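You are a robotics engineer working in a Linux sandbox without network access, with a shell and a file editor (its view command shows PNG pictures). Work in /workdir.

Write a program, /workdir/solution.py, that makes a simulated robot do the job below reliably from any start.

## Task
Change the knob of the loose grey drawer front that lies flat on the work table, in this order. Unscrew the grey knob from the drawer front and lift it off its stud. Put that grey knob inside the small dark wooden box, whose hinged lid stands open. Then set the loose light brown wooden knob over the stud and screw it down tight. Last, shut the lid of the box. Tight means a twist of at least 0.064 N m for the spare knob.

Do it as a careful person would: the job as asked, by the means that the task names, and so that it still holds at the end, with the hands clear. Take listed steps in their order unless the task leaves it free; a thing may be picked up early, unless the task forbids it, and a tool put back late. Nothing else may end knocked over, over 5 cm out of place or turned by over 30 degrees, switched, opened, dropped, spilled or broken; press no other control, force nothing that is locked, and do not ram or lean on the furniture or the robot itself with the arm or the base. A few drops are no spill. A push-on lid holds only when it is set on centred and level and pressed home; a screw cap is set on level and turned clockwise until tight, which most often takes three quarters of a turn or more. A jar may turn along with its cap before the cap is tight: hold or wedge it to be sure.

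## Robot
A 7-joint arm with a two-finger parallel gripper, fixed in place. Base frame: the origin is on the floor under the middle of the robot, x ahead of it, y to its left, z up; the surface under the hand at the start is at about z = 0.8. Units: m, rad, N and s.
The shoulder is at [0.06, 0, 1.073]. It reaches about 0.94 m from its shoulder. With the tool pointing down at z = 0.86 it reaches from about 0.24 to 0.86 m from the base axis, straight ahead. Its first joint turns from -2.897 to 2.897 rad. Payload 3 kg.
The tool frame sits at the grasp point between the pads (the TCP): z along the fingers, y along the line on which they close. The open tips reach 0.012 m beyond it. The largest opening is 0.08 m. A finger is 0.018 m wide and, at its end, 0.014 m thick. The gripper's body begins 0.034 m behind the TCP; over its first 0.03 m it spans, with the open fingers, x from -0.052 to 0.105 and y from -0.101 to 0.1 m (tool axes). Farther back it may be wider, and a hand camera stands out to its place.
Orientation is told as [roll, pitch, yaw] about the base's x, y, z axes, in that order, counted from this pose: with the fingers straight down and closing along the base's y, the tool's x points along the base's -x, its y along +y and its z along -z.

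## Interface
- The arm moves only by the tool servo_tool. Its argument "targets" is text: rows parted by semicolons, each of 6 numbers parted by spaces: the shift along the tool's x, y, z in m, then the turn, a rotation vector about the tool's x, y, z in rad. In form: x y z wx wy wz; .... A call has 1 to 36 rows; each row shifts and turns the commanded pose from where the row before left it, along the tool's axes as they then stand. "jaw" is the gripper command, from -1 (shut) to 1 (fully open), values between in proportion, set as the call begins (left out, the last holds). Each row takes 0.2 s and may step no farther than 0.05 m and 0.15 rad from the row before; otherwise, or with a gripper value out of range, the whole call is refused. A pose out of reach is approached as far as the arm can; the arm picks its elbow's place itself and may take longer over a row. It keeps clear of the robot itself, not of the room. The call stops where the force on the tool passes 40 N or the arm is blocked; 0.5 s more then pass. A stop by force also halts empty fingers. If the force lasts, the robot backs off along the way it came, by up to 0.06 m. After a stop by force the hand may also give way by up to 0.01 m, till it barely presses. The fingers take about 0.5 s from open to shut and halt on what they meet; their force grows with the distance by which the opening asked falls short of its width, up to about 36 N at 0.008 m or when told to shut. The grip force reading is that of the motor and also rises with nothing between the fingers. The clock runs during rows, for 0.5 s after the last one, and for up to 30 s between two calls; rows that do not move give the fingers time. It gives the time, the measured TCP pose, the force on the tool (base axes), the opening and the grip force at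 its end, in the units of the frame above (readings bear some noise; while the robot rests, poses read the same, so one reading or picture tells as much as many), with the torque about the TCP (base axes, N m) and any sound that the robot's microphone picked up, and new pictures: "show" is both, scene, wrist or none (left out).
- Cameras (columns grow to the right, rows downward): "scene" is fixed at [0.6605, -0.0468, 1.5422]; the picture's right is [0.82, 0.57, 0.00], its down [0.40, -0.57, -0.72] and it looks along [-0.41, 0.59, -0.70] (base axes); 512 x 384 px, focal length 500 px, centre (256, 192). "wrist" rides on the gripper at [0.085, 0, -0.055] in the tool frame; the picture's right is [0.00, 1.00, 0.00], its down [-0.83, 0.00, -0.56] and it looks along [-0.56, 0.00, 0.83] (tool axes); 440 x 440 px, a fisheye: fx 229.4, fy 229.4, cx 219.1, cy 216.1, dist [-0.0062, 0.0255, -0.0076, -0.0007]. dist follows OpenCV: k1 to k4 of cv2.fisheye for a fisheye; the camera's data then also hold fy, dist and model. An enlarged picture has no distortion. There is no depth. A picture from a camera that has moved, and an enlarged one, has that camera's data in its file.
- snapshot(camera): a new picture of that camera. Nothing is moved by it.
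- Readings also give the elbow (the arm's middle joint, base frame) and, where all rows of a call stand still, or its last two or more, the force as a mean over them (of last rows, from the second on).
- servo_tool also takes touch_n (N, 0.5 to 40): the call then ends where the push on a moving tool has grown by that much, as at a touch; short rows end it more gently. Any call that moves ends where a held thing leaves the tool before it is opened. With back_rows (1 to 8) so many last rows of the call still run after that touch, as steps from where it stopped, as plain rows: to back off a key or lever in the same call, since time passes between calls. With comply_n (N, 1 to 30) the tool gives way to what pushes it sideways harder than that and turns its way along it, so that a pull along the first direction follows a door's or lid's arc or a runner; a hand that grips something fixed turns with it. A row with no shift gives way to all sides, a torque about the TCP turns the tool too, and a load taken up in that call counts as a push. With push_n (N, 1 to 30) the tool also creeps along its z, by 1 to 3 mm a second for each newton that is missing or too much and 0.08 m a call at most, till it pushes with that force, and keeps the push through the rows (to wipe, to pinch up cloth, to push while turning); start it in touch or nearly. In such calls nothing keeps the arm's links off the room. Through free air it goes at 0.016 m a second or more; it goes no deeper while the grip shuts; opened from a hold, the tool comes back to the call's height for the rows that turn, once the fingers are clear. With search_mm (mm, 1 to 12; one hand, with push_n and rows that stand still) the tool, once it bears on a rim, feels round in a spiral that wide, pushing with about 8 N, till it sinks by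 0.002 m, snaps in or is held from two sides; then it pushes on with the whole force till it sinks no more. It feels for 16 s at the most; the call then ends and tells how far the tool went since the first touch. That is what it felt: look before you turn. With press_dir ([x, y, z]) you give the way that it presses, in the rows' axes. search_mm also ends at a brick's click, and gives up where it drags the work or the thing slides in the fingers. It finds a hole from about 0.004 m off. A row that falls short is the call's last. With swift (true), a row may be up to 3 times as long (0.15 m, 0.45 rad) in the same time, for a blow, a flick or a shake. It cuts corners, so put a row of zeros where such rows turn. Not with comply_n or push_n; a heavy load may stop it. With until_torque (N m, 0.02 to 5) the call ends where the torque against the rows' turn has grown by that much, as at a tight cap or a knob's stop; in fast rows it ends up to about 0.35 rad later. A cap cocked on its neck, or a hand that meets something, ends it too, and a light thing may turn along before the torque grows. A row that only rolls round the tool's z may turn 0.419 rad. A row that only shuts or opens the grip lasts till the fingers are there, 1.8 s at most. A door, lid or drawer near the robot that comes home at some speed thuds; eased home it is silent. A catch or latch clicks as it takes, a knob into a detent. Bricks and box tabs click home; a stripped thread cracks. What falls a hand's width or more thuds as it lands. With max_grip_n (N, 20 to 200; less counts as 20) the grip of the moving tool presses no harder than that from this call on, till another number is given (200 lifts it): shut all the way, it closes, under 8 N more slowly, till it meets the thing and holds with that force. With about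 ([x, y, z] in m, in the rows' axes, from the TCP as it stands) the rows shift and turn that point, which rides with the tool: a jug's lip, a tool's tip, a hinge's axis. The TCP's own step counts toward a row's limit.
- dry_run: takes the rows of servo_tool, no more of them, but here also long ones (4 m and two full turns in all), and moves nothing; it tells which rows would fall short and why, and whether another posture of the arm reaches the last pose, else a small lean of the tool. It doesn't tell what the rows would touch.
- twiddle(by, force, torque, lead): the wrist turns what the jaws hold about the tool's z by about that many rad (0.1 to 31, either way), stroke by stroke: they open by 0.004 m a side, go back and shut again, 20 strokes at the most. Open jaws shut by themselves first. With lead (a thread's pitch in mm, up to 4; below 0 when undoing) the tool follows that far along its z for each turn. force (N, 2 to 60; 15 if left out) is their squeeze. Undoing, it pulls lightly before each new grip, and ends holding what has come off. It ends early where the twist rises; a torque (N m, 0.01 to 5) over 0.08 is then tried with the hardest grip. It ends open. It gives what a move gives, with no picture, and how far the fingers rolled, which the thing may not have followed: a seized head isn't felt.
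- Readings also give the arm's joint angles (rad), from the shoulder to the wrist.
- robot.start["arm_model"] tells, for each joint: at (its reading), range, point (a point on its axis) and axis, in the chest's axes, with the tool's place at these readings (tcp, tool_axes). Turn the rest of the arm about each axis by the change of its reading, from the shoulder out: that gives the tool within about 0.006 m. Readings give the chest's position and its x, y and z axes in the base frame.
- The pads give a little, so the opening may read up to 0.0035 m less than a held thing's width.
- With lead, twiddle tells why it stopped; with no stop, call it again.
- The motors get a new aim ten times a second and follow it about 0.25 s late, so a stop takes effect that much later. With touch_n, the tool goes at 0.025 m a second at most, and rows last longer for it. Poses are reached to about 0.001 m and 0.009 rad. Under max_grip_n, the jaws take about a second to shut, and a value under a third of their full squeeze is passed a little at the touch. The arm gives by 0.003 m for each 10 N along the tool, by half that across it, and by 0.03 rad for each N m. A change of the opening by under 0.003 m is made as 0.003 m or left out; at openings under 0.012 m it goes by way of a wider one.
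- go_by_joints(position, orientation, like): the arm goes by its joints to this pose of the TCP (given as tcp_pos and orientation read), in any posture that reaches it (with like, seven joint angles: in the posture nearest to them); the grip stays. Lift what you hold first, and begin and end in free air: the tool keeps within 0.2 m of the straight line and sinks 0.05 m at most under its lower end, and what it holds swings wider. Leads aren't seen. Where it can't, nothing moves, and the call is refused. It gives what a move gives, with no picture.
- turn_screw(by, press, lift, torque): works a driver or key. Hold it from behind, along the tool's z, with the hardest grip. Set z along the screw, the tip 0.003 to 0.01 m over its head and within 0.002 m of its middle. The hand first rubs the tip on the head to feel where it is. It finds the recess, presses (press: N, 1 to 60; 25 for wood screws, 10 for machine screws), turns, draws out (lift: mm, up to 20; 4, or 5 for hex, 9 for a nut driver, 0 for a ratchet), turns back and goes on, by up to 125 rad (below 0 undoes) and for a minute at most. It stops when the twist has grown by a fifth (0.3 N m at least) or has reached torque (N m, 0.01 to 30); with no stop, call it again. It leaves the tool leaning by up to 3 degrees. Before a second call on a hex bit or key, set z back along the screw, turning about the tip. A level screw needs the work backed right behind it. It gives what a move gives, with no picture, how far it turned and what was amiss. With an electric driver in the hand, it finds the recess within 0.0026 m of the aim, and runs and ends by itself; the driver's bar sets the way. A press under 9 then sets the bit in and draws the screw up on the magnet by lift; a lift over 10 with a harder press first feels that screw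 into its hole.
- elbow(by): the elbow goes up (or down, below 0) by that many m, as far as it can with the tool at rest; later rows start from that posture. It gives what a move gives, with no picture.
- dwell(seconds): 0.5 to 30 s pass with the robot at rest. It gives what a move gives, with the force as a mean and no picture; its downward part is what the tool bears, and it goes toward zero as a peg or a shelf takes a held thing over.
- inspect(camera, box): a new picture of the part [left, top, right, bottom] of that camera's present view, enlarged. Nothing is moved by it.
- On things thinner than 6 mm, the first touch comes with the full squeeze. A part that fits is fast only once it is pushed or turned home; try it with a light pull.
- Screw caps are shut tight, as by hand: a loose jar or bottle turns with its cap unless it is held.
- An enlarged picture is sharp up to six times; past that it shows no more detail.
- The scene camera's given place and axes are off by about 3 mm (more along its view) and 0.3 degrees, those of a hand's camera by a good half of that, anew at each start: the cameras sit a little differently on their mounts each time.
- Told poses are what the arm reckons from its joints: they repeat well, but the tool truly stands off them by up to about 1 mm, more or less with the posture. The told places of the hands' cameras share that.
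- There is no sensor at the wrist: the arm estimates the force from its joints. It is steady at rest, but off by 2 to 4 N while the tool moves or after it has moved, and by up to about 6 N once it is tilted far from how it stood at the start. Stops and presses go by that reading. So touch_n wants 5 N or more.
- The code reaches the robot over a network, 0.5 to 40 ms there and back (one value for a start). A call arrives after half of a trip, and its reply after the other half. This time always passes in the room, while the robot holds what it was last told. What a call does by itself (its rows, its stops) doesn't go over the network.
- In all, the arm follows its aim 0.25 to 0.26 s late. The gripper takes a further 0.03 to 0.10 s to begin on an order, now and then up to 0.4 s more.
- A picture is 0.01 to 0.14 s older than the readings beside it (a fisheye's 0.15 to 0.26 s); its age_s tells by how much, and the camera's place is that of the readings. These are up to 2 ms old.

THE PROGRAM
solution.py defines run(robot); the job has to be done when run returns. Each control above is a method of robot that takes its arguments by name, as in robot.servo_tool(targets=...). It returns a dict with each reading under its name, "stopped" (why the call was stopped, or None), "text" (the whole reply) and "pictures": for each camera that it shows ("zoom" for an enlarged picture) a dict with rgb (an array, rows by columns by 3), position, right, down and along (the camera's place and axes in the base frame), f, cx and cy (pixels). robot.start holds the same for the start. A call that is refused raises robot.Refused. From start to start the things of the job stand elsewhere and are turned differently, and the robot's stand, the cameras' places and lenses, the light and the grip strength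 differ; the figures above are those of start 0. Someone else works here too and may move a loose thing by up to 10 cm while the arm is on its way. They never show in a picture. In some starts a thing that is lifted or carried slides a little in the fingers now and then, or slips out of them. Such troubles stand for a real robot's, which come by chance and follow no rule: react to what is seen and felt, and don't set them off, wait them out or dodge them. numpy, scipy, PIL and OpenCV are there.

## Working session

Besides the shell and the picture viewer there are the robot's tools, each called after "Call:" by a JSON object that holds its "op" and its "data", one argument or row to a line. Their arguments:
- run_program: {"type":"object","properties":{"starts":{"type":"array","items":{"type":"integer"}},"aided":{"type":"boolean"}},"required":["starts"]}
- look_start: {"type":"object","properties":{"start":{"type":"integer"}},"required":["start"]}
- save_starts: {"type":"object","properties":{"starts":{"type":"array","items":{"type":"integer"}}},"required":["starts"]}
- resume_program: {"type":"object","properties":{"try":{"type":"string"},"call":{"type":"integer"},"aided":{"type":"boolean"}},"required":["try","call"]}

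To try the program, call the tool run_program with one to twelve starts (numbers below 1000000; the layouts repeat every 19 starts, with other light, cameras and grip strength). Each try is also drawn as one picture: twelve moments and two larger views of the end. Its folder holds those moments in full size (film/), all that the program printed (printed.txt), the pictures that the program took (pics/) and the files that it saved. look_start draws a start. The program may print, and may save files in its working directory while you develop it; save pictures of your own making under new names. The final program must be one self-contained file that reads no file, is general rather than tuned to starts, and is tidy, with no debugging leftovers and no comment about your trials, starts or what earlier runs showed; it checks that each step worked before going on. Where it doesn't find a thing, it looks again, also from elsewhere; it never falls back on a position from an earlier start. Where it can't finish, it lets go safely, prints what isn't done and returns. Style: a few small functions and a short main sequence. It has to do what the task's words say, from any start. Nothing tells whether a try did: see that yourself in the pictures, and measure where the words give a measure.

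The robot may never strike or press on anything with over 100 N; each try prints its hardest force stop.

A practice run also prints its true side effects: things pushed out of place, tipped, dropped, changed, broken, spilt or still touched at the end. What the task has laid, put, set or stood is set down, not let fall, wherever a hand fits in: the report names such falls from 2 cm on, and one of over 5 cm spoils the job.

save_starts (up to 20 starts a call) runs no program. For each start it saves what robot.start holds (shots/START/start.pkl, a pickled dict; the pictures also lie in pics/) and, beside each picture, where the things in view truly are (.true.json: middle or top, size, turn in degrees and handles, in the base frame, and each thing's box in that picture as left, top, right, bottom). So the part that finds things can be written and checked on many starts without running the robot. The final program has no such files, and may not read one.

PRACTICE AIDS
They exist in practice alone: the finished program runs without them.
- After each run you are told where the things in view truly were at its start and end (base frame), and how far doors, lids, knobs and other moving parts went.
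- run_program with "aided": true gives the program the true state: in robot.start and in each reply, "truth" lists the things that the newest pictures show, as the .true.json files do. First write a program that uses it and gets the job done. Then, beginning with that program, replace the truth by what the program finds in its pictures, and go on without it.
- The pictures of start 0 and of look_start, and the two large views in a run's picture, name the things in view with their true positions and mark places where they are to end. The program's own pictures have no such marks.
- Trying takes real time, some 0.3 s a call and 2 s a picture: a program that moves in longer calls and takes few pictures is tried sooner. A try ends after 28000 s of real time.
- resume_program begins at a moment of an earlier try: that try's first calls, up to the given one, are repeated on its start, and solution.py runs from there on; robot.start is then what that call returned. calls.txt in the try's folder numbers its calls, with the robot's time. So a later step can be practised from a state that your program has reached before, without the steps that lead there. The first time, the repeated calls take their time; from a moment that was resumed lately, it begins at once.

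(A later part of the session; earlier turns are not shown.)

Call:
{"op": "run_program", "data": {
  "starts": [600,601,602,603,604,605,606,607,608,609],
  "aided": true
}}

```text
start 600: the program ran to its end; ended at 1743 s after 966 calls; force stops 0; side effects: none; picture: runs/048_start600/film.png
truly, at the start (base frame, m): spare drawer front middle [0.286, 0.548, 0.82], turned 135.0 degrees; wooden knob middle [0.286, 0.548, 0.845], turned 135.0 degrees; keepsake box middle [0.54, 0.412, 0.837], turned -152.0 degrees; keepsake box lid middle [0.571, 0.354, 0.925], turned to 100.0 degrees (shut 0.0, open 100.0); linen spray bottle trigger middle [0.53, 0.671, 0.98], turned to -0.0 degrees (shut 0.0, open 20.0); spare knob middle [0.474, 0.587, 0.817], turned 45.0 degrees; desk fan vanes middle [0.441, 0.858, 1.065], turned to 0.0 degrees (shut 0.0, open 180.0); cleaning sponge middle [0.325, 0.735, 0.816]
truly, at the end (base frame, m): spare drawer front middle [0.281, 0.547, 0.82], turned 134.0 degrees; wooden knob middle [0.535, 0.419, 0.823], turned -164.0 degrees; keepsake box middle [0.537, 0.411, 0.837], turned -151.0 degrees; keepsake box lid middle [0.537, 0.412, 0.882], turned to -0.0 degrees (shut 0.0, open 100.0); wood chip middle [0.647, 0.329, 0.802], turned 150.0 degrees; sanding block middle [0.728, 0.318, 0.815], turned 140.0 degrees; paint brush middle [0.697, 0.527, 0.808], turned 133.0 degrees; pine offcut middle [0.697, 0.131, 0.809], turned 135.0 degrees; lid middle [0.842, 0.558, 0.899], turned -45.0 degrees; palm sander middle [0.882, 0.238, 0.865], turned -45.0 degrees; linen spray bottle middle [0.552, 0.693, 0.912], turned 45.0 degrees; paint jar middle [0.842, 0.558, 0.851], turned -45.0 degrees; rinsing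 jar middle [0.746, 0.654, 0.867], turned 45.0 degrees; spare knob middle [0.281, 0.547, 0.845], turned -68.0 degrees; stirring stick middle [0.909, 0.399, 0.802], turned 138.0 degrees
truly, parts that move: keepsake box lid turns from 0 (shut) to 100 (open) degrees: 100 at the start, -0 to 100 on the way, -0 at the end; linen spray bottle trigger turns from 0 (shut) to 20 (open) degrees: -0 at the start, -0 to -0 on the way, -0 at the end; desk fan vanes turns from 0 (shut) to 180 (open) degrees: 0 at the start, 0 to 0 on the way, 0 at the end; surface cleaner bottle trigger turns from 0 (shut) to 20 (open) degrees: -0 at the start, -0 to -0 on the way, -0 at the end; sander switch slides from 0 (shut) to 14 (open) mm: 0 at the start, 0 to 0 on the way, 0 at the end; desk fan speed dial turns from 0 (shut) to 120 (open) degrees: 0 at the start, 0 to 0 on the way, 0 at the end; iron heat dial turns from 0 (shut) to 270 (open) degrees: 0 at the start, 0 to 0 on the way, 0 at the end
stow: forced slip at [313.1 536.8 899.7]
stow: forced slip at [354.8 521.1 899.5]
stow: forced slip at [341.6 541.6 897.9]
stow: the grey knob is not to be seen
stow: forced slip at [432.5 463.7 915. ]
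screw_on: forced slip at [386.4 569.7 895.2]
screw_on: the wooden knob has to be stood up first

start 601: the program ran to its end; ended at 1771 s after 981 calls; force stops 1, the hardest at 40 N; side effects: none; picture: runs/048_start601/film.png
truly, at the start (base frame, m): spare drawer front middle [0.322, 0.654, 0.82], turned 135.0 degrees; wooden knob middle [0.322, 0.654, 0.845], turned 135.0 degrees; keepsake box middle [0.482, 0.349, 0.837], turned 103.0 degrees; keepsake box lid middle [0.418, 0.334, 0.925], turned to 100.0 degrees (shut 0.0, open 100.0)
truly, at the end (base frame, m): spare drawer front middle [0.328, 0.645, 0.82], turned 134.0 degrees; wooden knob middle [0.486, 0.354, 0.823], turned 70.0 degrees; keepsake box middle [0.48, 0.347, 0.837], turned 106.0 degrees; keepsake box lid middle [0.48, 0.348, 0.882], turned to -0.0 degrees (shut 0.0, open 100.0); wood chip middle [0.589, 0.303, 0.802], turned 62.0 degrees; spare knob middle [0.328, 0.645, 0.845], turned 8.0 degrees; pine offcut middle [0.732, 0.237, 0.809], turned 135.0 degrees
truly, parts that move: keepsake box lid turns from 0 (shut) to 100 (open) degrees: 100 at the start, -0 to 100 on the way, -0 at the end; linen spray bottle trigger turns from 0 (shut) to 20 (open) degrees: -0 at the start, -0 to -0 on the way, -0 at the end; sander switch slides from 0 (shut) to 14 (open) mm: 0 at the start, 0 to 0 on the way, 0 at the end; surface cleaner bottle trigger turns from 0 (shut) to 20 (open) degrees: -0 at the start, -0 to -0 on the way, -0 at the end; desk fan vanes turns from 0 (shut) to 180 (open) degrees: 0 at the start, 0 to 0 on the way, 0 at the end; desk fan speed dial turns from 0 (shut) to 120 (open) degrees: 0 at the start, 0 to 0 on the way, 0 at the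 end
unscrew: the knob has slid in the fingers
stow: stopped in row 7: the held thing left the tool; the commanded pose is now the measured one
stow: forced slip at [452.1 588.8 904.4]
stow: forced slip at [570.9 465.9 918.1]
stow: stopped in row 1: the force on the tool passed its limit at 40 N (the readings are from after the stop); the commanded pose is now the measured one
screw_on: forced slip at [427.3 665.3 895.1]
screw_on: the wooden knob has to be stood up first

start 602: the program ran to its end; ended at 1481 s after 712 calls; force stops 0; side effects: none; picture: runs/048_start602/film.png
truly, at the start (base frame, m): spare drawer front middle [0.286, 0.619, 0.82], turned 135.0 degrees; wooden knob middle [0.286, 0.619, 0.845], turned 135.0 degrees; keepsake box middle [0.514, 0.469, 0.837], turned 67.0 degrees; keepsake box lid middle [0.453, 0.495, 0.925], turned to 100.0 degrees (shut 0.0, open 100.0)
truly, at the end (base frame, m): spare drawer front middle [0.289, 0.619, 0.82], turned 130.0 degrees; wooden knob middle [0.519, 0.373, 0.825], turned 148.0 degrees; keepsake box middle [0.507, 0.382, 0.837], turned 55.0 degrees; keepsake box lid middle [0.507, 0.382, 0.882], turned to -0.0 degrees (shut 0.0, open 100.0); wood chip middle [0.553, 0.268, 0.802], turned 62.0 degrees; wood chip middle [0.647, 0.4, 0.802], turned 150.0 degrees; spare knob middle [0.289, 0.619, 0.845], turned -6.0 degrees; linen spray bottle trigger middle [0.53, 0.742, 0.98], turned to -0.0 degrees (shut 0.0, open 20.0); sanding block middle [0.728, 0.389, 0.815], turned 140.0 degrees; paint brush middle [0.697, 0.598, 0.808], turned 133.0 degrees; linen spray bottle middle [0.552, 0.764, 0.912], turned 45.0 degrees; pine offcut middle [0.697, 0.202, 0.809],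 turned 135.0 degrees
truly, parts that move: keepsake box lid turns from 0 (shut) to 100 (open) degrees: 100 at the start, -0 to 100 on the way, -0 at the end; linen spray bottle trigger turns from 0 (shut) to 20 (open) degrees: -0 at the start, -0 to -0 on the way, -0 at the end; desk fan vanes turns from 0 (shut) to 180 (open) degrees: 0 at the start, 0 to 0 on the way, 0 at the end; sander switch slides from 0 (shut) to 14 (open) mm: 0 at the start, 0 to 0 on the way, 0 at the end; surface cleaner bottle trigger turns from 0 (shut) to 20 (open) degrees: -0 at the start, -0 to -0 on the way, -0 at the end; desk fan speed dial turns from 0 (shut) to 120 (open) degrees: 0 at the start, 0 to 0 on the way, 0 at the end; iron heat dial turns from 0 (shut) to 270 (open) degrees: 0 at the start, 0 to 0 on the way, 0 at the end
stow: forced slip at [190.7 471.7 894.7]
stow: forced slip at [224.6 455.8 954.8]
stow: the grey knob is not to be seen
screw_on: forced slip at [441.3 650.6 894.6]
screw_on: forced slip at [418.2 646.2 894.3]
screw_on: the wooden knob has to be stood up first
screw_on: the wooden knob has to be stood up first

start 603: the program ran to its end; ended at 1673 s after 895 calls; force stops 0; side effects: none; picture: runs/048_start603/film.png
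truly, at the start (base frame, m): spare drawer front middle [0.286, 0.619, 0.82], turned 135.0 degrees; wooden knob middle [0.286, 0.619, 0.845], turned 135.0 degrees; keepsake box middle [0.51, 0.462, 0.837], turned -25.0 degrees; keepsake box lid middle [0.538, 0.522, 0.925], turned to 100.0 degrees (shut 0.0, open 100.0)
truly, at the end (base frame, m): spare drawer front middle [0.287, 0.612, 0.82], turned 135.0 degrees; wooden knob middle [0.504, 0.45, 0.828], turned -53.0 degrees; keepsake box middle [0.51, 0.461, 0.837], turned -25.0 degrees; keepsake box lid middle [0.51, 0.461, 0.882], turned to -0.0 degrees (shut 0.0, open 100.0); linen spray bottle trigger middle [0.531, 0.738, 0.98], turned to -0.0 degrees (shut 0.0, open 20.0); linen spray bottle middle [0.551, 0.761, 0.912], turned 49.0 degrees; wood chip middle [0.647, 0.4, 0.802], turned 150.0 degrees; paint brush middle [0.697, 0.598, 0.808], turned 133.0 degrees; sanding block middle [0.728, 0.389, 0.815], turned 140.0 degrees; spare knob middle [0.287, 0.612, 0.845], turned 32.0 degrees; rinsing jar middle [0.746, 0.725, 0.867], turned 45.0 degrees; lid middle [0.841, 0.629, 0.899], turned -45.0 degrees; wood chip middle [0.553, 0.268, 0.802], turned 62.0 degrees; surface cleaner bottle middle [0.651, 0.834, 0.935], turned 45.0 degrees; paint jar middle [0.841, 0.629, 0.851], turned -45.0 degrees; desk fan vanes middle [0.441, 0.929, 1.065], turned to 0.0 degrees (shut 0.0, open 180.0)
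truly, parts that move: keepsake box lid turns from 0 (shut) to 100 (open) degrees: 100 at the start, -0 to 100 on the way, -0 at the end; linen spray bottle trigger turns from 0 (shut) to 20 (open) degrees: -0 at the start, -0 to -0 on the way, -0 at the end; desk fan vanes turns from 0 (shut) to 180 (open) degrees: 0 at the start, 0 to 0 on the way, 0 at the end; sander switch slides from 0 (shut) to 14 (open) mm: 0 at the start, 0 to 0 on the way, 0 at the end; surface cleaner bottle trigger turns from 0 (shut) to 20 (open) degrees: -0 at the start, -0 to -0 on the way, -0 at the end; desk fan speed dial turns from 0 (shut) to 120 (open) degrees: 0 at the start, 0 to 0 on the way, 0 at the end
stow: forced slip at [240.8 548.  896.7]
stow: the arm fell short
stow: forced slip at [267.5 525.9 900.2]
stow: forced slip at [302.2 410.5 912.3]
stow: forced slip at [383.8 405.3 908.7]
stow: forced slip at [385.5 369.5 906.4]
screw_on: forced slip at [413.1 643.2 894.9]
screw_on: the wooden knob has to be stood up first
screw_on: stopped in row 15: the held thing left the tool; the commanded pose is now the measured one
screw_on: the wooden knob has to be stood up first

start 604: the program ran to its end; ended at 2033 s after 785 calls; force stops 0; side effects: none; picture: runs/048_start604/film.png
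truly, at the start (base frame, m): spare drawer front middle [0.251, 0.583, 0.82], turned 135.0 degrees; wooden knob middle [0.251, 0.583, 0.845], turned 135.0 degrees; keepsake box middle [0.475, 0.475, 0.837], turned -119.0 degrees; keepsake box lid middle [0.533, 0.444, 0.925], turned to 100.0 degrees (shut 0.0, open 100.0)
truly, at the end (base frame, m): spare drawer front middle [0.249, 0.583, 0.82], turned 136.0 degrees; wooden knob middle [0.47, 0.798, 0.815], turned -43.0 degrees; keepsake box middle [0.475, 0.475, 0.837], turned -119.0 degrees; keepsake box lid middle [0.533, 0.444, 0.925], turned to 100.0 degrees (shut 0.0, open 100.0)
truly, parts that move: keepsake box lid turns from 0 (shut) to 100 (open) degrees: 100 at the start, 100 to 100 on the way, 100 at the end; desk fan vanes turns from 0 (shut) to 180 (open) degrees: 0 at the start, -0.3 to 0 on the way, -0.3 at the end; linen spray bottle trigger turns from 0 (shut) to 20 (open) degrees: -0 at the start, -0 to -0 on the way, -0 at the end; surface cleaner bottle trigger turns from 0 (shut) to 20 (open) degrees: -0 at the start, -0 to -0 on the way, -0 at the end; desk fan speed dial turns from 0 (shut) to 120 (open) degrees: 0 at the start, 0 to 0 on the way, 0 at the end; sander switch slides from 0 (shut) to 14 (open) mm: 0 at the start, 0 to 0 on the way, 0 at the end; iron heat dial turns from 0 (shut) to 270 (open) degrees: 0 at the start, 0 to 0 on the way, 0 at the end
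stow: forced slip at [264.1 575.9 897.8]
stow: forced slip at [291.5 687.9 895.1]
stow: forced slip at [378.4 571.9 916.9]
stow: forced slip at [368.1 586.2 901.9]
stow: the hand met something
stow: the grey knob is not to be seen
stow: the grey knob is not to be seen
stow: the grey knob is not to be seen
stow: the grey knob is not to be seen
stow: the arm fell short
Not done: stow, calibrate, screw_on, shut_lid

start 605: the program ran to its end; ended at 1860 s after 998 calls; force stops 0; side effects: none; picture: runs/048_start605/film.png
truly, at the start (base frame, m): spare drawer front middle [0.286, 0.619, 0.82], turned 135.0 degrees; wooden knob middle [0.286, 0.619, 0.845], turned 135.0 degrees; keepsake box middle [0.503, 0.363, 0.837], turned -120.0 degrees; keepsake box lid middle [0.56, 0.33, 0.925], turned to 100.0 degrees (shut 0.0, open 100.0)
truly, at the end (base frame, m): spare drawer front middle [0.285, 0.614, 0.82], turned 119.0 degrees; wooden knob middle [0.501, 0.36, 0.825], turned 123.0 degrees; keepsake box middle [0.499, 0.361, 0.837], turned -120.0 degrees; keepsake box lid middle [0.499, 0.362, 0.882], turned to -0.0 degrees (shut 0.0, open 100.0); wood chip middle [0.553, 0.268, 0.802], turned 62.0 degrees; wood chip middle [0.647, 0.4, 0.802], turned 150.0 degrees; sanding block middle [0.728, 0.389, 0.815], turned 140.0 degrees; pine offcut middle [0.697, 0.202, 0.809], turned 135.0 degrees; sander switch middle [0.835, 0.273, 0.879], slid to 0.0 (shut 0.0, open 0.014); palm sander middle [0.882, 0.309, 0.865], turned -45.0 degrees; paint brush middle [0.697, 0.598, 0.808], turned 133.0 degrees; linen spray bottle trigger middle [0.53, 0.742, 0.98], turned to -0.0 degrees (shut 0.0, open 20.0); lid middle [0.841, 0.629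, 0.899], turned -45.0 degrees; spare knob middle [0.285, 0.614, 0.845], turned 145.0 degrees; stirring stick middle [0.909, 0.47, 0.802], turned 138.0 degrees
truly, parts that move: keepsake box lid turns from 0 (shut) to 100 (open) degrees: 100 at the start, -0 to 100 on the way, -0 at the end; linen spray bottle trigger turns from 0 (shut) to 20 (open) degrees: -0 at the start, -0 to -0 on the way, -0 at the end; desk fan vanes turns from 0 (shut) to 180 (open) degrees: 0 at the start, 0 to 0 on the way, 0 at the end; surface cleaner bottle trigger turns from 0 (shut) to 20 (open) degrees: -0 at the start, -0 to -0 on the way, -0 at the end; sander switch slides from 0 (shut) to 14 (open) mm: 0 at the start, 0 to 0 on the way, 0 at the end; desk fan speed dial turns from 0 (shut) to 120 (open) degrees: 0 at the start, 0 to 0 on the way, 0 at the end
stow: forced slip at [326.6 568.4 904.7]
stow: forced slip at [328.  411.4 904.2]
stow: stopped in row 10: the held thing left the tool; the commanded pose is now the measured one
stow: forced slip at [436.8 417.5 918.4]
stow: forced slip at [321.  349.8 903.7]
screw_on: forced slip at [439.1 649.  894.7]
screw_on: the arm fell short
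screw_on: the wooden knob has to be stood up first
screw_on: the wooden knob has to be stood up first

start 606: the program ran to its end; ended at 1503 s after 724 calls; force stops 0; side effects: none; picture: runs/048_start606/film.png
truly, at the start (base frame, m): spare drawer front middle [0.287, 0.619, 0.82], turned 135.0 degrees; wooden knob middle [0.287, 0.619, 0.845], turned 135.0 degrees; keepsake box middle [0.498, 0.368, 0.837], turned 127.0 degrees; keepsake box lid middle [0.445, 0.328, 0.925], turned to 100.0 degrees (shut 0.0, open 100.0); wood chip middle [0.553, 0.268, 0.802], turned 62.0 degrees
truly, at the end (base frame, m): spare drawer front middle [0.289, 0.614, 0.82], turned 135.0 degrees; wooden knob middle [0.496, 0.35, 0.825], turned -54.0 degrees; keepsake box middle [0.499, 0.369, 0.837], turned 127.0 degrees; keepsake box lid middle [0.499, 0.369, 0.882], turned to -0.0 degrees (shut 0.0, open 100.0); wood chip middle [0.553, 0.268, 0.802], turned 62.0 degrees; wood chip middle [0.647, 0.4, 0.802], turned 150.0 degrees; pine offcut middle [0.697, 0.201, 0.809], turned 135.0 degrees; sanding block middle [0.728, 0.389, 0.815], turned 140.0 degrees; spare knob middle [0.289, 0.614, 0.845], turned -172.0 degrees
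truly, parts that move: keepsake box lid turns from 0 (shut) to 100 (open) degrees: 100 at the start, -0 to 100 on the way, -0 at the end; linen spray bottle trigger turns from 0 (shut) to 20 (open) degrees: -0 at the start, -0 to -0 on the way, -0 at the end; sander switch slides from 0 (shut) to 14 (open) mm: 0 at the start, 0 to 0 on the way, 0 at the end; surface cleaner bottle trigger turns from 0 (shut) to 20 (open) degrees: -0 at the start, -0 to -0 on the way, -0 at the end; desk fan vanes turns from 0 (shut) to 180 (open) degrees: 0 at the start, 0 to 0 on the way, 0 at the end; desk fan speed dial turns from 0 (shut) to 120 (open) degrees: 0 at the start, 0 to 0 on the way, 0 at the end
stow: forced slip at [311.1 591.9 898.7]
stow: forced slip at [244.8 609.6 895. ]
stow: forced slip at [199.2 586.2 909.1]
stow: the arm fell short
stow: forced slip at [405.3 581.3 923.3]
stow: forced slip at [389.6 663.  899. ]
screw_on: forced slip at [402.9 639.9 895.3]
screw_on: the wooden knob has to be stood up first
screw_on: the wooden knob has to be stood up first

start 607: the program ran to its end; ended at 1886 s after 1009 calls; force stops 0; side effects: none; picture: runs/048_start607/film.png
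truly, at the start (base frame, m): spare drawer front middle [0.287, 0.689, 0.82], turned 135.0 degrees; wooden knob middle [0.287, 0.689, 0.845], turned 135.0 degrees; keepsake box middle [0.539, 0.502, 0.837], turned 117.0 degrees; keepsake box lid middle [0.48, 0.472, 0.925], turned to 100.0 degrees (shut 0.0, open 100.0)
truly, at the end (base frame, m): spare drawer front middle [0.283, 0.691, 0.82], turned 136.0 degrees; wooden knob middle [0.251, 0.882, 0.82], turned 35.0 degrees; keepsake box middle [0.539, 0.502, 0.837], turned 117.0 degrees; keepsake box lid middle [0.48, 0.472, 0.925], turned to 100.0 degrees (shut 0.0, open 100.0)
truly, parts that move: keepsake box lid turns from 0 (shut) to 100 (open) degrees: 100 at the start, 100 to 100 on the way, 100 at the end; linen spray bottle trigger turns from 0 (shut) to 20 (open) degrees: -0 at the start, -0 to -0 on the way, -0 at the end; sander switch slides from 0 (shut) to 14 (open) mm: 0 at the start, 0 to 0 on the way, 0 at the end; surface cleaner bottle trigger turns from 0 (shut) to 20 (open) degrees: -0 at the start, -0 to -0 on the way, -0 at the end; desk fan vanes turns from 0 (shut) to 180 (open) degrees: 0 at the start, 0 to 0 on the way, 0 at the end; desk fan speed dial turns from 0 (shut) to 120 (open) degrees: 0 at the start, 0 to 0 on the way, 0 at the end
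stow: forced slip at [312.4 672.  984.3]
stow: the grey knob is not to be seen
stow: the grey knob is not to be seen
stow: the grey knob is not to be seen
stow: the grey knob is not to be seen
stow: the grey knob is not to be seen
stow: the grey knob is not to be seen
stow: the grey knob is not to be seen
stow: the grey knob is not to be seen
stow: the grey knob is not to be seen
Not done: stow, calibrate, screw_on, shut_lid

start 608: the program ran to its end; ended at 1698 s after 830 calls; force stops 0; side effects: none; picture: runs/048_start608/film.png
truly, at the start (base frame, m): spare drawer front middle [0.251, 0.583, 0.82], turned 135.0 degrees; wooden knob middle [0.251, 0.583, 0.845], turned 135.0 degrees; keepsake box middle [0.518, 0.392, 0.837], turned 55.0 degrees; keepsake box lid middle [0.464, 0.43, 0.925], turned to 100.0 degrees (shut 0.0, open 100.0)
truly, at the end (base frame, m): spare drawer front middle [0.245, 0.581, 0.82], turned 132.0 degrees; wooden knob middle [0.54, 0.385, 0.823], turned -87.0 degrees; keepsake box middle [0.518, 0.389, 0.837], turned 54.0 degrees; keepsake box lid middle [0.519, 0.389, 0.882], turned to -0.0 degrees (shut 0.0, open 100.0); linen spray bottle trigger middle [0.495, 0.707, 0.98], turned to -0.0 degrees (shut 0.0, open 20.0); wood chip middle [0.611, 0.364, 0.802], turned 150.0 degrees; wood chip middle [0.518, 0.232, 0.802], turned 62.0 degrees; spare knob middle [0.245, 0.581, 0.845], turned 64.0 degrees; paint brush middle [0.661, 0.562, 0.808], turned 133.0 degrees; sanding block middle [0.693, 0.354, 0.815], turned 140.0 degrees; linen spray bottle middle [0.516, 0.728, 0.912], turned 45.0 degrees; surface cleaner bottle trigger middle [0.589, 0.773, 1.025], turned to -0.0 degrees (shut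 0.0, open 20.0); rinsing jar middle [0.711, 0.689, 0.867], turned 45.0 degrees; pine offcut middle [0.661, 0.166, 0.809], turned 135.0 degrees; surface cleaner bottle middle [0.615, 0.799, 0.935], turned 45.0 degrees; paint jar middle [0.806, 0.594, 0.851], turned -45.0 degrees
truly, parts that move: keepsake box lid turns from 0 (shut) to 100 (open) degrees: 100 at the start, 0 to 100 on the way, -0 at the end; desk fan vanes turns from 0 (shut) to 180 (open) degrees: 0 at the start, 0 to 0 on the way, 0 at the end; linen spray bottle trigger turns from 0 (shut) to 20 (open) degrees: -0 at the start, -0 to -0 on the way, -0 at the end; sander switch slides from 0 (shut) to 14 (open) mm: 0 at the start, 0 to 0 on the way, 0 at the end; surface cleaner bottle trigger turns from 0 (shut) to 20 (open) degrees: -0 at the start, -0 to -0 on the way, -0 at the end; desk fan speed dial turns from 0 (shut) to 120 (open) degrees: 0 at the start, 0 to 0 on the way, 0 at the end; iron heat dial turns from 0 (shut) to 270 (open) degrees: 0 at the start, 0 to 0 on the way, 0 at the end
stow: forced slip at [142.5 437.1 895.8]
stow: forced slip at [ 48.1 388.5 896.2]
stow: forced slip at [239.8 266.6 910.3]
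stow: forced slip at [374.1 308.4 985.8]
stow: forced slip at [316.9 350.2 894.7]
screw_on: forced slip at [346.2 604.2 894.6]
screw_on: the wooden knob has to be stood up first
screw_on: the wooden knob has to be stood up first
screw_on: the wooden knob has to be stood up first

start 609: the program ran to its end; ended at 2886 s after 989 calls; force stops 0; side effects: none; picture: runs/048_start609/film.png
truly, at the start (base frame, m): spare drawer front middle [0.251, 0.654, 0.82], turned 135.0 degrees; wooden knob middle [0.251, 0.654, 0.845], turned 135.0 degrees; keepsake box middle [0.539, 0.495, 0.837], turned 125.0 degrees; keepsake box lid middle [0.485, 0.457, 0.925], turned to 100.0 degrees (shut 0.0, open 100.0)
truly, at the end (base frame, m): spare drawer front middle [0.25, 0.655, 0.82], turned 135.0 degrees; wooden knob middle [0.251, 0.794, 0.815], turned -52.0 degrees; keepsake box middle [0.539, 0.495, 0.837], turned 125.0 degrees; keepsake box lid middle [0.485, 0.457, 0.925], turned to 100.0 degrees (shut 0.0, open 100.0)
truly, parts that move: keepsake box lid turns from 0 (shut) to 100 (open) degrees: 100 at the start, 100 to 100 on the way, 100 at the end; linen spray bottle trigger turns from 0 (shut) to 20 (open) degrees: -0 at the start, -0 to -0 on the way, -0 at the end; desk fan vanes turns from 0 (shut) to 180 (open) degrees: 0 at the start, 0 to 0 on the way, 0 at the end; surface cleaner bottle trigger turns from 0 (shut) to 20 (open) degrees: -0 at the start, -0 to -0 on the way, -0 at the end; sander switch slides from 0 (shut) to 14 (open) mm: 0 at the start, 0 to 0 on the way, 0 at the end; desk fan speed dial turns from 0 (shut) to 120 (open) degrees: 0 at the start, 0 to 0 on the way, 0 at the end; inner table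 drawer slides from 0 (shut) to 320 (open) mm: 0 at the start, 0 to 0 on the way, 0 at the end
stow: forced slip at [316.8 625.5 985. ]
stow: the grey knob is not to be seen
stow: the grey knob is not to be seen
stow: the grey knob is not to be seen
stow: the grey knob is not to be seen
stow: the grey knob is not to be seen
stow: there is no safe way
stow: the grey knob is not to be seen
stow: the grey knob is not to be seen
stow: the grey knob is not to be seen
Not done: stow, calibrate, screw_on, shut_lid
```

```bash
cd /workdir; grep -v "n3  \|^ *[0-9]* t[0-9]" runs/048_start609/log.txt | awk '/forced slip/{f=1} f' | cut -c1-150 | head -150
```

```text
## stow: forced slip at [316.8 625.5 985. ]
   plan 9 risk 0.00 top 1.050 to [0.48 0.45 1.05 3.77 0.   0.  ] 0.0s
   MOVED wooden knob [0.251, 0.656, 0.881] -95.0 -> [0.251, 0.794, 0.815] -52.0 67 None
206 pic p21 wrist
   see box OK 0.83/0.47 err -1.3 -1.1 0.0
207 pic p22 zoom
   see inbox NONE 0.22/0.00 err 276.8 -251.6 13.4 tilt 139/67
   plan 25 risk 0.00 top 0.854 to [ 0.25  0.65  0.85  4.24 -0.    0.  ] 0.1s
   plan 31 risk 0.00 top 1.050 to [0.25 0.65 1.04 0.04 0.   0.  ] 0.1s
210 pic p23 wrist
   see front OK 0.83/0.45 err -0.5 0.4 0.0
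211 pic p24 zoom
   see old OK 0.28/0.24 err 170.8 -103.8 27.3 tilt 68/67
   plan 2 risk 0.00 top 0.888 to [ 0.37  0.67  0.89  3.44  0.24 -0.76] 0.0s
   plan 34 risk 0.00 top 1.040 to [ 0.37  0.67  0.89  3.44  0.24 -0.76] 0.1s
214 pic p25 zoom
   see old NONE 0.27/0.00 err 188.0 -103.5 2.5 tilt 0/67
   see old NONE 0.13/0.11 err 165.7 -86.0 -0.2 tilt 68/67
   see old NONE 0.19/0.13 err 186.3 -102.0 5.4 tilt 139/67
   see old NONE 0.30/0.18 err 188.6 -103.7 4.7 tilt 155/67
   see old NONE 0.26/0.00 err 190.0 -101.3 2.5 tilt 180/67
   plan 2 risk 0.00 top 0.902 to [ 0.39  0.68  0.9   0.34  0.14 -0.38] 0.0s
   plan 30 risk 0.00 top 0.902 to [ 0.39  0.68  0.9   0.34  0.14 -0.38] 0.1s
217 pic p26 zoom
   see old NONE 0.15/0.00 err 150.9 -85.4 2.5 tilt 0/67
   see old NONE 0.19/0.00 err 173.2 -77.7 -0.2 tilt 68/67
   see old NONE 0.25/0.00 err 170.7 -80.0 5.4 tilt 139/67
   see old NONE 0.21/0.00 err 168.4 -82.3 4.7 tilt 155/67
   see old NONE 0.19/0.00 err 169.3 -79.4 2.5 tilt 180/67
   plan 2 risk 0.00 top 0.888 to [ 0.21  0.75  0.89  3.99  0.6  -0.53] 0.9s
   plan 33 risk 0.00 top 0.902 to [ 0.21  0.75  0.89  3.99  0.6  -0.53] 0.1s
220 pic p27 zoom
   see old NONE 0.28/0.00 err -0.2 -2.4 2.5 tilt 0/67
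   see old OK 0.56/0.00 err 0.9 -2.0 -0.2 tilt 68/67
   see old OK 0.44/0.00 err 0.9 -1.9 5.4 tilt 139/67
   see old NONE 0.34/0.00 err -2.8 -5.0 4.7 tilt 155/67
   see old NONE 0.27/0.00 err 1.5 -4.8 2.5 tilt 180/67
   plan 2 risk 2.51 top 0.878 to [ 0.24  0.78  0.88  0.79  0.14 -0.14] 1.7s
   plan 35 risk 0.39 top 0.895 to [ 0.24  0.78  0.88  0.79  0.14 -0.14] 38.2s
223 pic p28 zoom
   see old NONE 0.19/0.00 err 2.7 44.0 2.5 tilt 0/67
   see old OK 0.38/0.00 err 4.3 53.1 -0.2 tilt 68/67
   see old NONE 0.32/0.31 err 2.6 45.9 5.4 tilt 139/67
   see old NONE 0.32/0.30 err 45.0 8.6 4.7 tilt 155/67
   see old OK 0.40/0.00 err 3.4 46.9 2.5 tilt 180/67
   plan 2 risk 19.65 top 0.874 to [ 0.24  0.82  0.87  3.99  0.3  -0.26] 2.2s
   plan 35 risk 11.75 top 0.895 to [ 0.24  0.82  0.87  3.99  0.3  -0.26] 32.4s
226 pic p29 zoom
   see old NONE 0.21/0.00 err 6.7 49.1 2.5 tilt 0/67
   see old NONE 0.19/0.00 err 3.9 43.8 -0.2 tilt 68/67
   see old NONE 0.21/0.00 err 5.5 43.5 5.4 tilt 139/67
   see old NONE 0.25/0.00 err 4.5 45.3 4.7 tilt 155/67
   see old NONE 0.22/0.00 err 2.1 47.1 2.5 tilt 180/67
   plan 2 risk 19.65 top 0.874 to [ 0.24  0.82  0.87  3.99  0.3  -0.26] 1.9s
   plan 24 risk 12.45 top 0.895 to [ 0.24  0.82  0.87  3.99  0.3  -0.26] 6.6s
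229 pic p30 zoom
   see old NONE 0.17/0.00 err 4.1 50.6 2.5 tilt 0/67
   see old NONE 0.20/0.00 err 4.0 46.7 -0.2 tilt 68/67
   see old NONE 0.22/0.00 err 7.1 43.9 5.4 tilt 139/67
   see old NONE 0.25/0.00 err 3.9 51.0 4.7 tilt 155/67
   see old NONE 0.21/0.00 err 2.2 46.9 2.5 tilt 180/67
   plan 2 risk 0.56 top 0.905 to [ 0.24  0.77  0.9   1.39  0.2  -0.04] 1.6s
   plan 31 risk 11.43 top 0.905 to [ 0.24  0.77  0.9   1.39  0.2  -0.04] 5.9s
232 pic p31 zoom
   see old NONE 0.11/0.00 err 6.3 16.7 2.5 tilt 0/67
   see old NONE 0.23/0.00 err -5.6 17.9 -0.2 tilt 68/67
   see old NONE 0.22/0.00 err -4.6 -5.1 5.4 tilt 139/67
   see old NONE 0.15/0.00 err 0.1 16.7 4.7 tilt 155/67
   see old NONE 0.13/0.00 err -3.4 9.1 2.5 tilt 180/67
   plan 2 risk 0.49 top 0.905 to [ 0.24  0.77  0.9   4.49  0.2  -0.04] 1.3s
   plan 28 risk 0.00 top 0.905 to [ 0.24  0.77  0.9   4.49  0.2  -0.04] 0.3s
235 pic p32 zoom
   see old NONE 0.31/0.00 err 3.9 0.1 2.5 tilt 0/67
   see old OK 0.61/0.00 err 0.4 -2.0 -0.2 tilt 68/67
   see old OK 0.36/0.00 err -0.0 0.4 5.4 tilt 139/67
   see old NONE 0.29/0.00 err -1.0 3.8 4.7 tilt 155/67
   see old NONE 0.23/0.00 err 0.7 0.2 2.5 tilt 180/67
   plan 2 risk 2.44 top 0.878 to [ 0.24  0.78  0.88  0.79  0.14 -0.14] 2.1s
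   plan 35 risk 0.41 top 0.905 to [ 0.24  0.78  0.88  0.79  0.14 -0.14] 23.9s
238 pic p33 zoom
   see old NONE 0.20/0.00 err 2.1 43.8 2.5 tilt 0/67
   see old OK 0.40/0.00 err 5.0 52.9 -0.2 tilt 68/67
   see old OK 0.44/0.27 err -1.7 40.8 5.4 tilt 139/67
   see old NONE 0.31/0.30 err 1.5 42.3 4.7 tilt 155/67
   see old NONE 0.20/0.00 err 9.9 46.9 2.5 tilt 180/67
   plan 2 risk 19.43 top 0.874 to [ 0.24  0.82  0.87  3.99  0.3  -0.26] 2.0s
   plan 35 risk 11.93 top 0.895 to [ 0.24  0.82  0.87  3.99  0.3  -0.26] 27.1s
241 pic p34 zoom
   see old NONE 0.21/0.00 err 7.0 49.3 2.5 tilt 0/67
   see old NONE 0.21/0.00 err 4.0 47.1 -0.2 tilt 68/67
   see old NONE 0.25/0.00 err 4.6 52.4 5.4 tilt 139/67
   see old NONE 0.25/0.00 err 3.7 51.6 4.7 tilt 155/67
   see old NONE 0.21/0.00 err 2.1 47.3 2.5 tilt 180/67
   plan 2 risk 0.14 top 0.888 to [ 0.39  0.65  0.89  3.94  0.57 -0.56] 0.6s
   plan 23 risk 12.29 top 0.895 to [ 0.39  0.65  0.89  3.94  0.57 -0.56] 5.2s
244 pic p35 zoom
   see old NONE 0.26/0.00 err 188.5 -103.4 2.5 tilt 0/67
   see old NONE 0.15/0.09 err 171.5 -75.3 -0.2 tilt 68/67
   see old NONE 0.23/0.00 err 187.4 -102.9 5.4 tilt 139/67
   see old NONE 0.33/0.00 err 190.1 -102.5 4.7 tilt 155/67
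   see old NONE 0.29/0.00 err 192.2 -100.6 2.5 tilt 180/67
   plan 2 risk 0.02 top 0.901 to [ 0.4   0.67  0.9   0.74  0.27 -0.3 ] 0.5s
   plan 37 risk 0.03 top 0.901 to [ 0.4   0.67  0.9   0.74  0.27 -0.3 ] 0.5s
248 pic p36 zoom
   see old NONE 0.16/0.00 err 152.0 -101.2 2.5 tilt 0/67
   see old NONE 0.20/0.00 err 157.6 -91.6 -0.2 tilt 68/67
   see old NONE 0.21/0.00 err 152.5 -96.7 5.4 tilt 139/67
   see old NONE 0.24/0.00 err 171.7 -80.8 4.7 tilt 155/67
   see old NONE 0.17/0.00 err 173.6 -78.9 2.5 tilt 180/67
   plan 30 risk 0.00 top 1.250 to [0.29 0.58 1.25 4.33 0.   0.  ] 0.1s
251 pic p37 wrist
252 pic p38 zoom
   see old NONE 0.29/0.00 err 5.2 46.1 2.5 tilt 0/67
   see old NONE 0.26/0.00 err 6.2 51.1 -0.2 tilt 68/67
   see old OK 0.49/0.16 err 1.5 -3.2 5.4 tilt 139/67
   see old OK 0.39/0.25 err 0.4 -1.8 4.7 tilt 155/67
   see old NONE 0.30/0.00 err 3.1 51.4 2.5 tilt 180/67
253 pic p39 zoom
   see old NONE 0.08/0.00 err 17.6 -108.8 30.0 tilt 0/67
   see old NONE 0.08/0.00 err 27.3 -120.8 27.3 tilt 68/67
   see old NONE 0.11/0.00 err 16.3 -108.1 32.9 tilt 139/67
   see old NONE 0.12/0.00 err 18.4 -111.2 32.2 tilt 155/67
   see old NONE 0.12/0.00 err 18.4 -114.2 30.0 tilt 180/67
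254 pic p40 zoom
   see old NONE 0.29/0.00 err 57.1 8.2 2.5 tilt 0/67
   see old NONE 0.24/0.00 err 62.1 15.6 -0.2 tilt 68/67
   see old NONE 0.29/0.00 err 55.0 12.3 5.4 tilt 139/67
   see old NONE 0.32/0.00 err 61.6 12.9 4.7 tilt 155/67
   see old NONE 0.20/0.00 err 59.0 15.9 2.5 tilt 180/67
   plan 7 risk 0.00 top 1.250 to [0.45 0.48 1.25 4.04 0.   0.  ] 0.0s
257 pic p41 wrist
258 pic p42 zoom
   see old NONE 0.25/0.00 err 8.4 -7.1 2.5 tilt 0/67
   see old OK 0.66/0.00 err 0.8 -2.9 -0.2 tilt 68/67
   see old OK 0.45/0.00 err 3.3 -5.3 5.4 tilt 139/67
   see old OK 0.43/0.00 err 3.4 -6.8 4.7 tilt 155/67
   see old NONE 0.31/0.00 err 1.1 1.1 2.5 tilt 180/67
259 pic p43 zoom
   see old NONE 0.09/0.00 err 7.9 -95.1 30.0 tilt 0/67
   see old NONE 0.08/0.08 err 5.6 -88.9 27.3 tilt 68/67
   see old NONE 0.08/0.00 err -7.6 -136.9 32.9 tilt 139/67
   see old NONE 0.09/0.08 err 19.9 -111.5 32.2 tilt 155/67
   see old NONE 0.08/0.00 err -8.7 -131.6 30.0 tilt 180/67
260 pic p44 zoom
   see old NONE 0.07/0.00 err -5.0 -133.4 30.0 tilt 0/67
   see old NONE 0.09/0.00 err -11.1 -132.2 27.3 tilt 68/67
   see old NONE 0.08/0.00 err -3.6 -137.0 32.9 tilt 139/67
   see old NONE 0.08/0.00 err -6.0 -131.0 32.2 tilt 155/67
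   see old NONE 0.08/0.00 err -8.8 -132.1 30.0 tilt 180/67
   plan 7 risk 0.00 top 1.250 to [0.57 0.35 1.25 3.75 0.   0.  ] 0.0s
```

View /workdir/runs/048_start609/film.png

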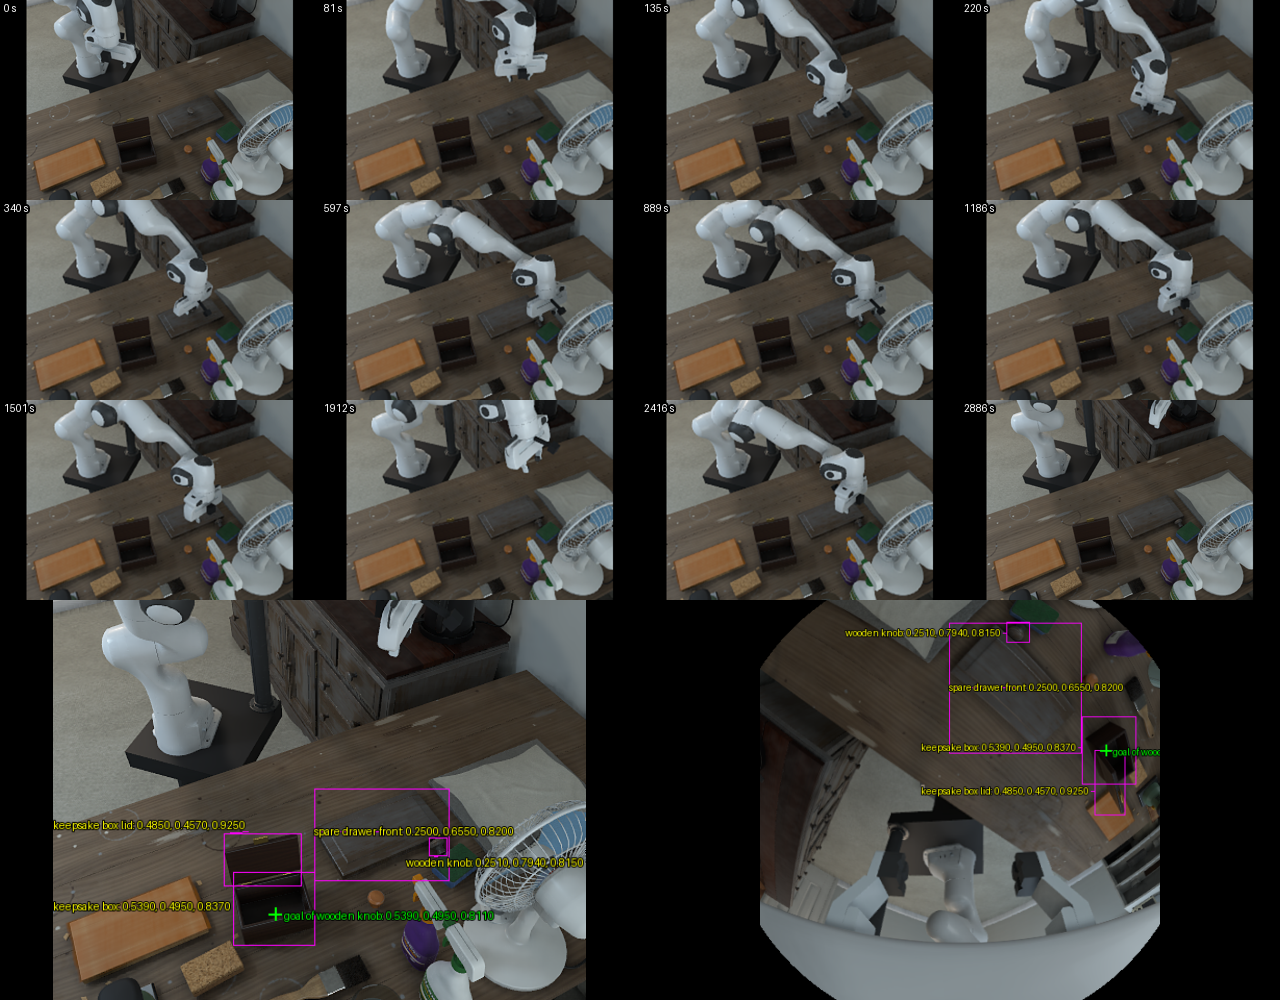

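```bash
cd /workdir; for r in runs/048_start6*; do echo "$r $(awk '/===== stow/{f=1} f&&/plan/{print; exit}' $r/log.txt)"; done; echo; grep -B14 -A6 "passed its limit" runs/048_start601/log.txt | cut -c1-190 | head -40; echo; grep -B6 "## .*fell short" runs/048_start603/log.txt runs/048_start605/log.txt runs/048_start606/log.txt | cut -c24-200
```

```text
runs/048_start600    plan 44 risk 0.00 top 0.935 to [ 0.53  0.44  0.94 -1.06  0.    0.  ] 0.1s
runs/048_start601    plan 33 risk 0.00 top 0.935 to [ 0.51  0.35  0.94  3.37 -0.    0.  ] 0.3s
runs/048_start602    plan 45 risk 0.00 top 0.935 to [0.54 0.45 0.94 2.72 0.   0.  ] 3.0s
runs/048_start603    plan 37 risk 0.00 top 0.935 to [ 0.49  0.44  0.94  1.13  0.   -0.  ] 0.4s
runs/048_start604    plan 40 risk 0.00 top 0.935 to [ 0.45  0.48  0.94 -0.46  0.    0.  ] 0.1s
runs/048_start605    plan 40 risk 0.00 top 0.935 to [ 0.48  0.38  0.94 -0.53  0.    0.  ] 0.1s
runs/048_start606    plan 20 risk 0.00 top 0.935 to [0.52 0.39 0.94 3.79 0.   0.  ] 0.1s
runs/048_start607    plan 33 risk 0.00 top 0.985 to [ 0.56  0.52  0.94  3.63 -0.    0.  ] 4.9s
runs/048_start608    plan 49 risk 0.00 top 0.935 to [0.54 0.37 0.94 2.52 0.   0.  ] 2.8s
runs/048_start609    plan 33 risk 0.00 top 0.985 to [ 0.56  0.51  0.94  3.77 -0.    0.  ] 4.3s

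311 t624 n32  [0.5152, 0.5062, 0.8616] [-0.009, 0.793, 1.735] F [0.3, 0.2, -1.5]  T -0.08 w 0.056 q7 -0.59  
312 t625 n3  [0.5141, 0.5029, 0.8612] [0.002, 0.801, 1.733] F [0.9, -1.6, -0.5]  T -0.07 w 0.056 q7 -0.59  
313 pic p54 zoom
   see old OK 0.36/0.00 err 1.3 0.8 2.5 tilt 0/68
   see old OK 0.46/0.00 err 1.9 0.3 -0.2 tilt 68/68
   see old OK 0.38/0.00 err 2.8 1.8 5.4 tilt 139/68
   see old OK 0.43/0.00 err 1.1 0.5 4.7 tilt 155/68
   see old NONE 0.36/0.00 err -1.5 -1.9 2.5 tilt 180/68
   plan 2 risk 3.86 top 0.865 to [ 0.52  0.5   0.86  1.64 -0.7  -0.05] 1.4s
   plan 19 risk 0.00 top 0.895 to [ 0.52  0.5   0.86  1.64 -0.7  -0.05] 0.1s
314 t632 n20  [0.5213, 0.5036, 0.8644] [0.006, 0.696, 1.644] F [0.1, -1.6, -0.4]  T 0.08 w 0.056 q7 -0.524  
315 t633 n3  [0.522, 0.5035, 0.8651] [-0.009, 0.705, 1.627] F [0.3, -1.4, -0.4]  T 0.12 w 0.056 q7 -0.518  
316 t634 n4  [0.5233, 0.4907, 0.8497] [0.005, 0.698, 1.636] F [0.3, -0.9, -1.3]  T -0.09 w 0.056 q7 -0.49  
317 t637 n13 {'touch_n': 7} [0.524, 0.4652, 0.8195] [0.005, 0.7, 1.644] F [-0.6, -1.7, -0.6]  T 0.11 w 0.056 q7 -0.44  
318 t639 n1 {'jaw': -1, 'max_grip_n': 30} [0.5239, 0.4651, 0.8196] [0.005, 0.7, 1.644] F [-0.57, -0.62, 0.97] M T 0.07 w 0.0163 q7 -0.44  stopped in row 1: the force on the tool passed its l
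## stow: stopped in row 1: the force on the tool passed its limit at 40 N (the readings are from after the stop); the commanded pose is now the measured one
319 t640 n3  [0.5238, 0.4651, 0.8196] [0.007, 0.7, 1.644] F [1.03, -1.1, 0.85] M T -0.03 w 0.0192 q7 -0.44  
320 t641 n1 {'jaw': 0.3999999999999999} [0.5239, 0.4651, 0.8196] [0.005, 0.7, 1.645] F [0.94, -1.22, 0.57] M T -0.03 w 0.0563 q7 -0.44  
321 t643 n8  [0.519, 0.5212, 0.8866] [0.006, 0.698, 1.646] F [-0.2, -1.5, -1.1]  T 0.12 w 0.0563 q7 -0.642  
   plan 43 risk 8.03 top 1.050 to [ 0.41  0.33  1.05  3.38 -0.    0.  ] 13.1s
322 t664 n36  [0.2733, 0.4125, 1.05] [-0.004, 0.004, 3.135] F [0.7, 0.0, -1.3]  T -0.14 w 0.0563 q7 -2.251  
323 t666 n9  [0.4127, 0.3338, 1.05] [0.004, -0.002, -2.898] F [0.1, -0.8, -1.9]  T -0.18 w 0.0563 q7 -2.717  

xt-   see old NONE 0.27/0.00 err 0.2 -4.3 2.4 tilt 139/3
xt-   see old NONE 0.17/0.04 err 10.6 -2.3 1.7 tilt 155/3
xt-   see old NONE 0.14/0.00 err -13.1 27.4 -0.5 tilt 180/3
xt-   plan 2 risk 0.13 top 0.888 to [ 0.23  0.5   0.89  4.51  0.78 -0.16] 0.0s
xt-   plan 27 risk 0.00 top 0.895 to [ 0.23  0.5   0.89  4.51  0.78 -0.16] 0.1s
xt-216 t392 n28  [0.2486, 0.5136, 0.8973] [-0.009, 0.782, -1.778] F [-2.0, 0.9, 1.1]  T 0.06 w 0.0558 q7 -3.637  
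xt:## stow: the arm fell short

xt-   see spare NONE 0.66/0.00 err -1.0 -1.2 2.7 tilt 155/180
xt-   see spare OK 0.93/0.00 err 0.7 -0.4 0.5 tilt 180/180
xt-   plan 2 risk 0.13 top 0.865 to [ 0.43  0.68  0.86  4.43  0.67 -0.2 ] 0.4s
xt-   plan 44 risk 0.00 top 0.895 to [ 0.43  0.68  0.86  4.43  0.67 -0.2 ] 0.6s
xt-477 t961 n36  [0.4269, 0.6523, 0.8951] [-0.412, 0.435, -2.688] F [-0.8, 1.1, 1.8]  T 0.06 w 0.056 q7 -3.519  
xt-478 t962 n10  [0.4257, 0.6531, 0.8957] [-0.333, 0.515, -2.496] F [-1.4, 0.7, 0.5]  T -0.15 w 0.056 q7 -3.643  
xt:## screw_on: the arm fell short

xt-   see old NONE 0.11/0.00 err 288.4 145.8 30.9 tilt 139/180
xt-   see old NONE 0.12/0.00 err 283.6 143.8 30.2 tilt 155/180
xt-   see old NONE 0.11/0.00 err 281.0 146.0 28.0 tilt 180/180
xt-   plan 2 risk 0.06 top 0.865 to [-0.02  0.52  0.86  2.71 -0.29 -0.64] 0.3s
xt-   plan 23 risk 0.00 top 1.250 to [-0.02  0.52  0.86  2.71 -0.29 -0.64] 0.0s
xt-285 t546 n24  [-0.0182, 0.5142, 0.8706] [0.002, 0.534, 2.712] F [-1.1, -0.5, 0.4]  T 0.06 w 0.0561 q7 -0.688  
xt:## stow: the arm fell short
```

```bash
cd /workdir; grep -n "MOVED keepsake\|=====\|##\|see box" runs/048_start602/log.txt | cut -c1-170; echo; grep -n "yaws\|twist\|##" runs/048_start605/log.txt | tail -30 | cut -c1-120
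```

```text
1:===== survey bias [0. 0. 0.]
6:   see box OK 0.71/0.53 err 1.8 -0.5 0.0
42:   see box OK 0.85/0.59 err 1.5 -2.8 0.0
44:===== unscrew bias [0. 0. 0.]
232:===== stow bias [0. 0. 0.]
234:   see box OK 0.72/0.00 err 0.4 -2.3 0.0
240:## stow: forced slip at [190.7 471.7 894.7]
249:   see box OK 0.89/0.34 err 0.2 -2.1 0.0
322:   see box OK 0.69/0.00 err 0.3 -1.5 0.0
328:## stow: forced slip at [224.6 455.8 954.8]
337:   see box OK 0.88/0.33 err -0.2 -2.0 0.0
383:   MOVED keepsake box [0.514, 0.469, 0.837] 67.0 -> [0.505, 0.383, 0.837] 56.0 0 None
384:   MOVED keepsake box lid [0.453, 0.495, 0.925] None -> [0.451, 0.42, 0.925] None None 100.0
589:## stow: the grey knob is not to be seen
597:   see box OK 0.72/0.52 err 1.4 -1.6 0.0
600:===== calibrate bias [0. 0. 0.]
633:===== screw_on bias [ 0.67  1.09 -2.63]
671:## screw_on: forced slip at [441.3 650.6 894.6]
725:## screw_on: forced slip at [418.2 646.2 894.3]
764:## screw_on: the wooden knob has to be stood up first
824:## screw_on: the wooden knob has to be stood up first
1069:===== shut_lid bias [ 0.67  1.09 -2.63]
1079:   see box OK 0.90/0.33 err 1.6 -1.4 0.0
1086:   see box OK 0.89/0.35 err 1.5 -0.9 0.0
1187:   see box OK 0.66/0.55 err -0.1 -0.4 0.0
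1194:   see box OK 0.62/0.00 err 1.6 -0.3 0.0
1204:   see box OK 0.89/0.37 err 1.7 -1.4 0.0
1219:   MOVED keepsake box lid [0.451, 0.42, 0.925] None -> [0.507, 0.382, 0.882] None None -0.0

1213:   twist 0.00
1219:   twist 0.01
1231:   twist 0.17
1237:   twist 0.02
1255:   twist -0.09
1261:   twist -0.16
1279:   twist 0.00
1285:   twist 0.00
1303:   twist 0.01
1309:   twist 0.00
1327:   twist 0.00
1333:   twist 0.00
1351:   twist 0.00
1357:   twist 0.01
1369:   twist 0.01
1375:   twist 0.02
1393:   twist 0.00
1399:   twist 0.00
1411:   twist 0.00
1417:   twist 0.00
1441:   twist -0.30
1447:   twist 0.01
1465:   twist 0.00
1471:   twist 0.00
1483:   twist 0.01
1489:   twist 0.00
1507:   twist 0.11
1513:   twist 0.27
1519:   twist 0.36
1521:   yaws 119.0 145.0 0.845 0.0012
```

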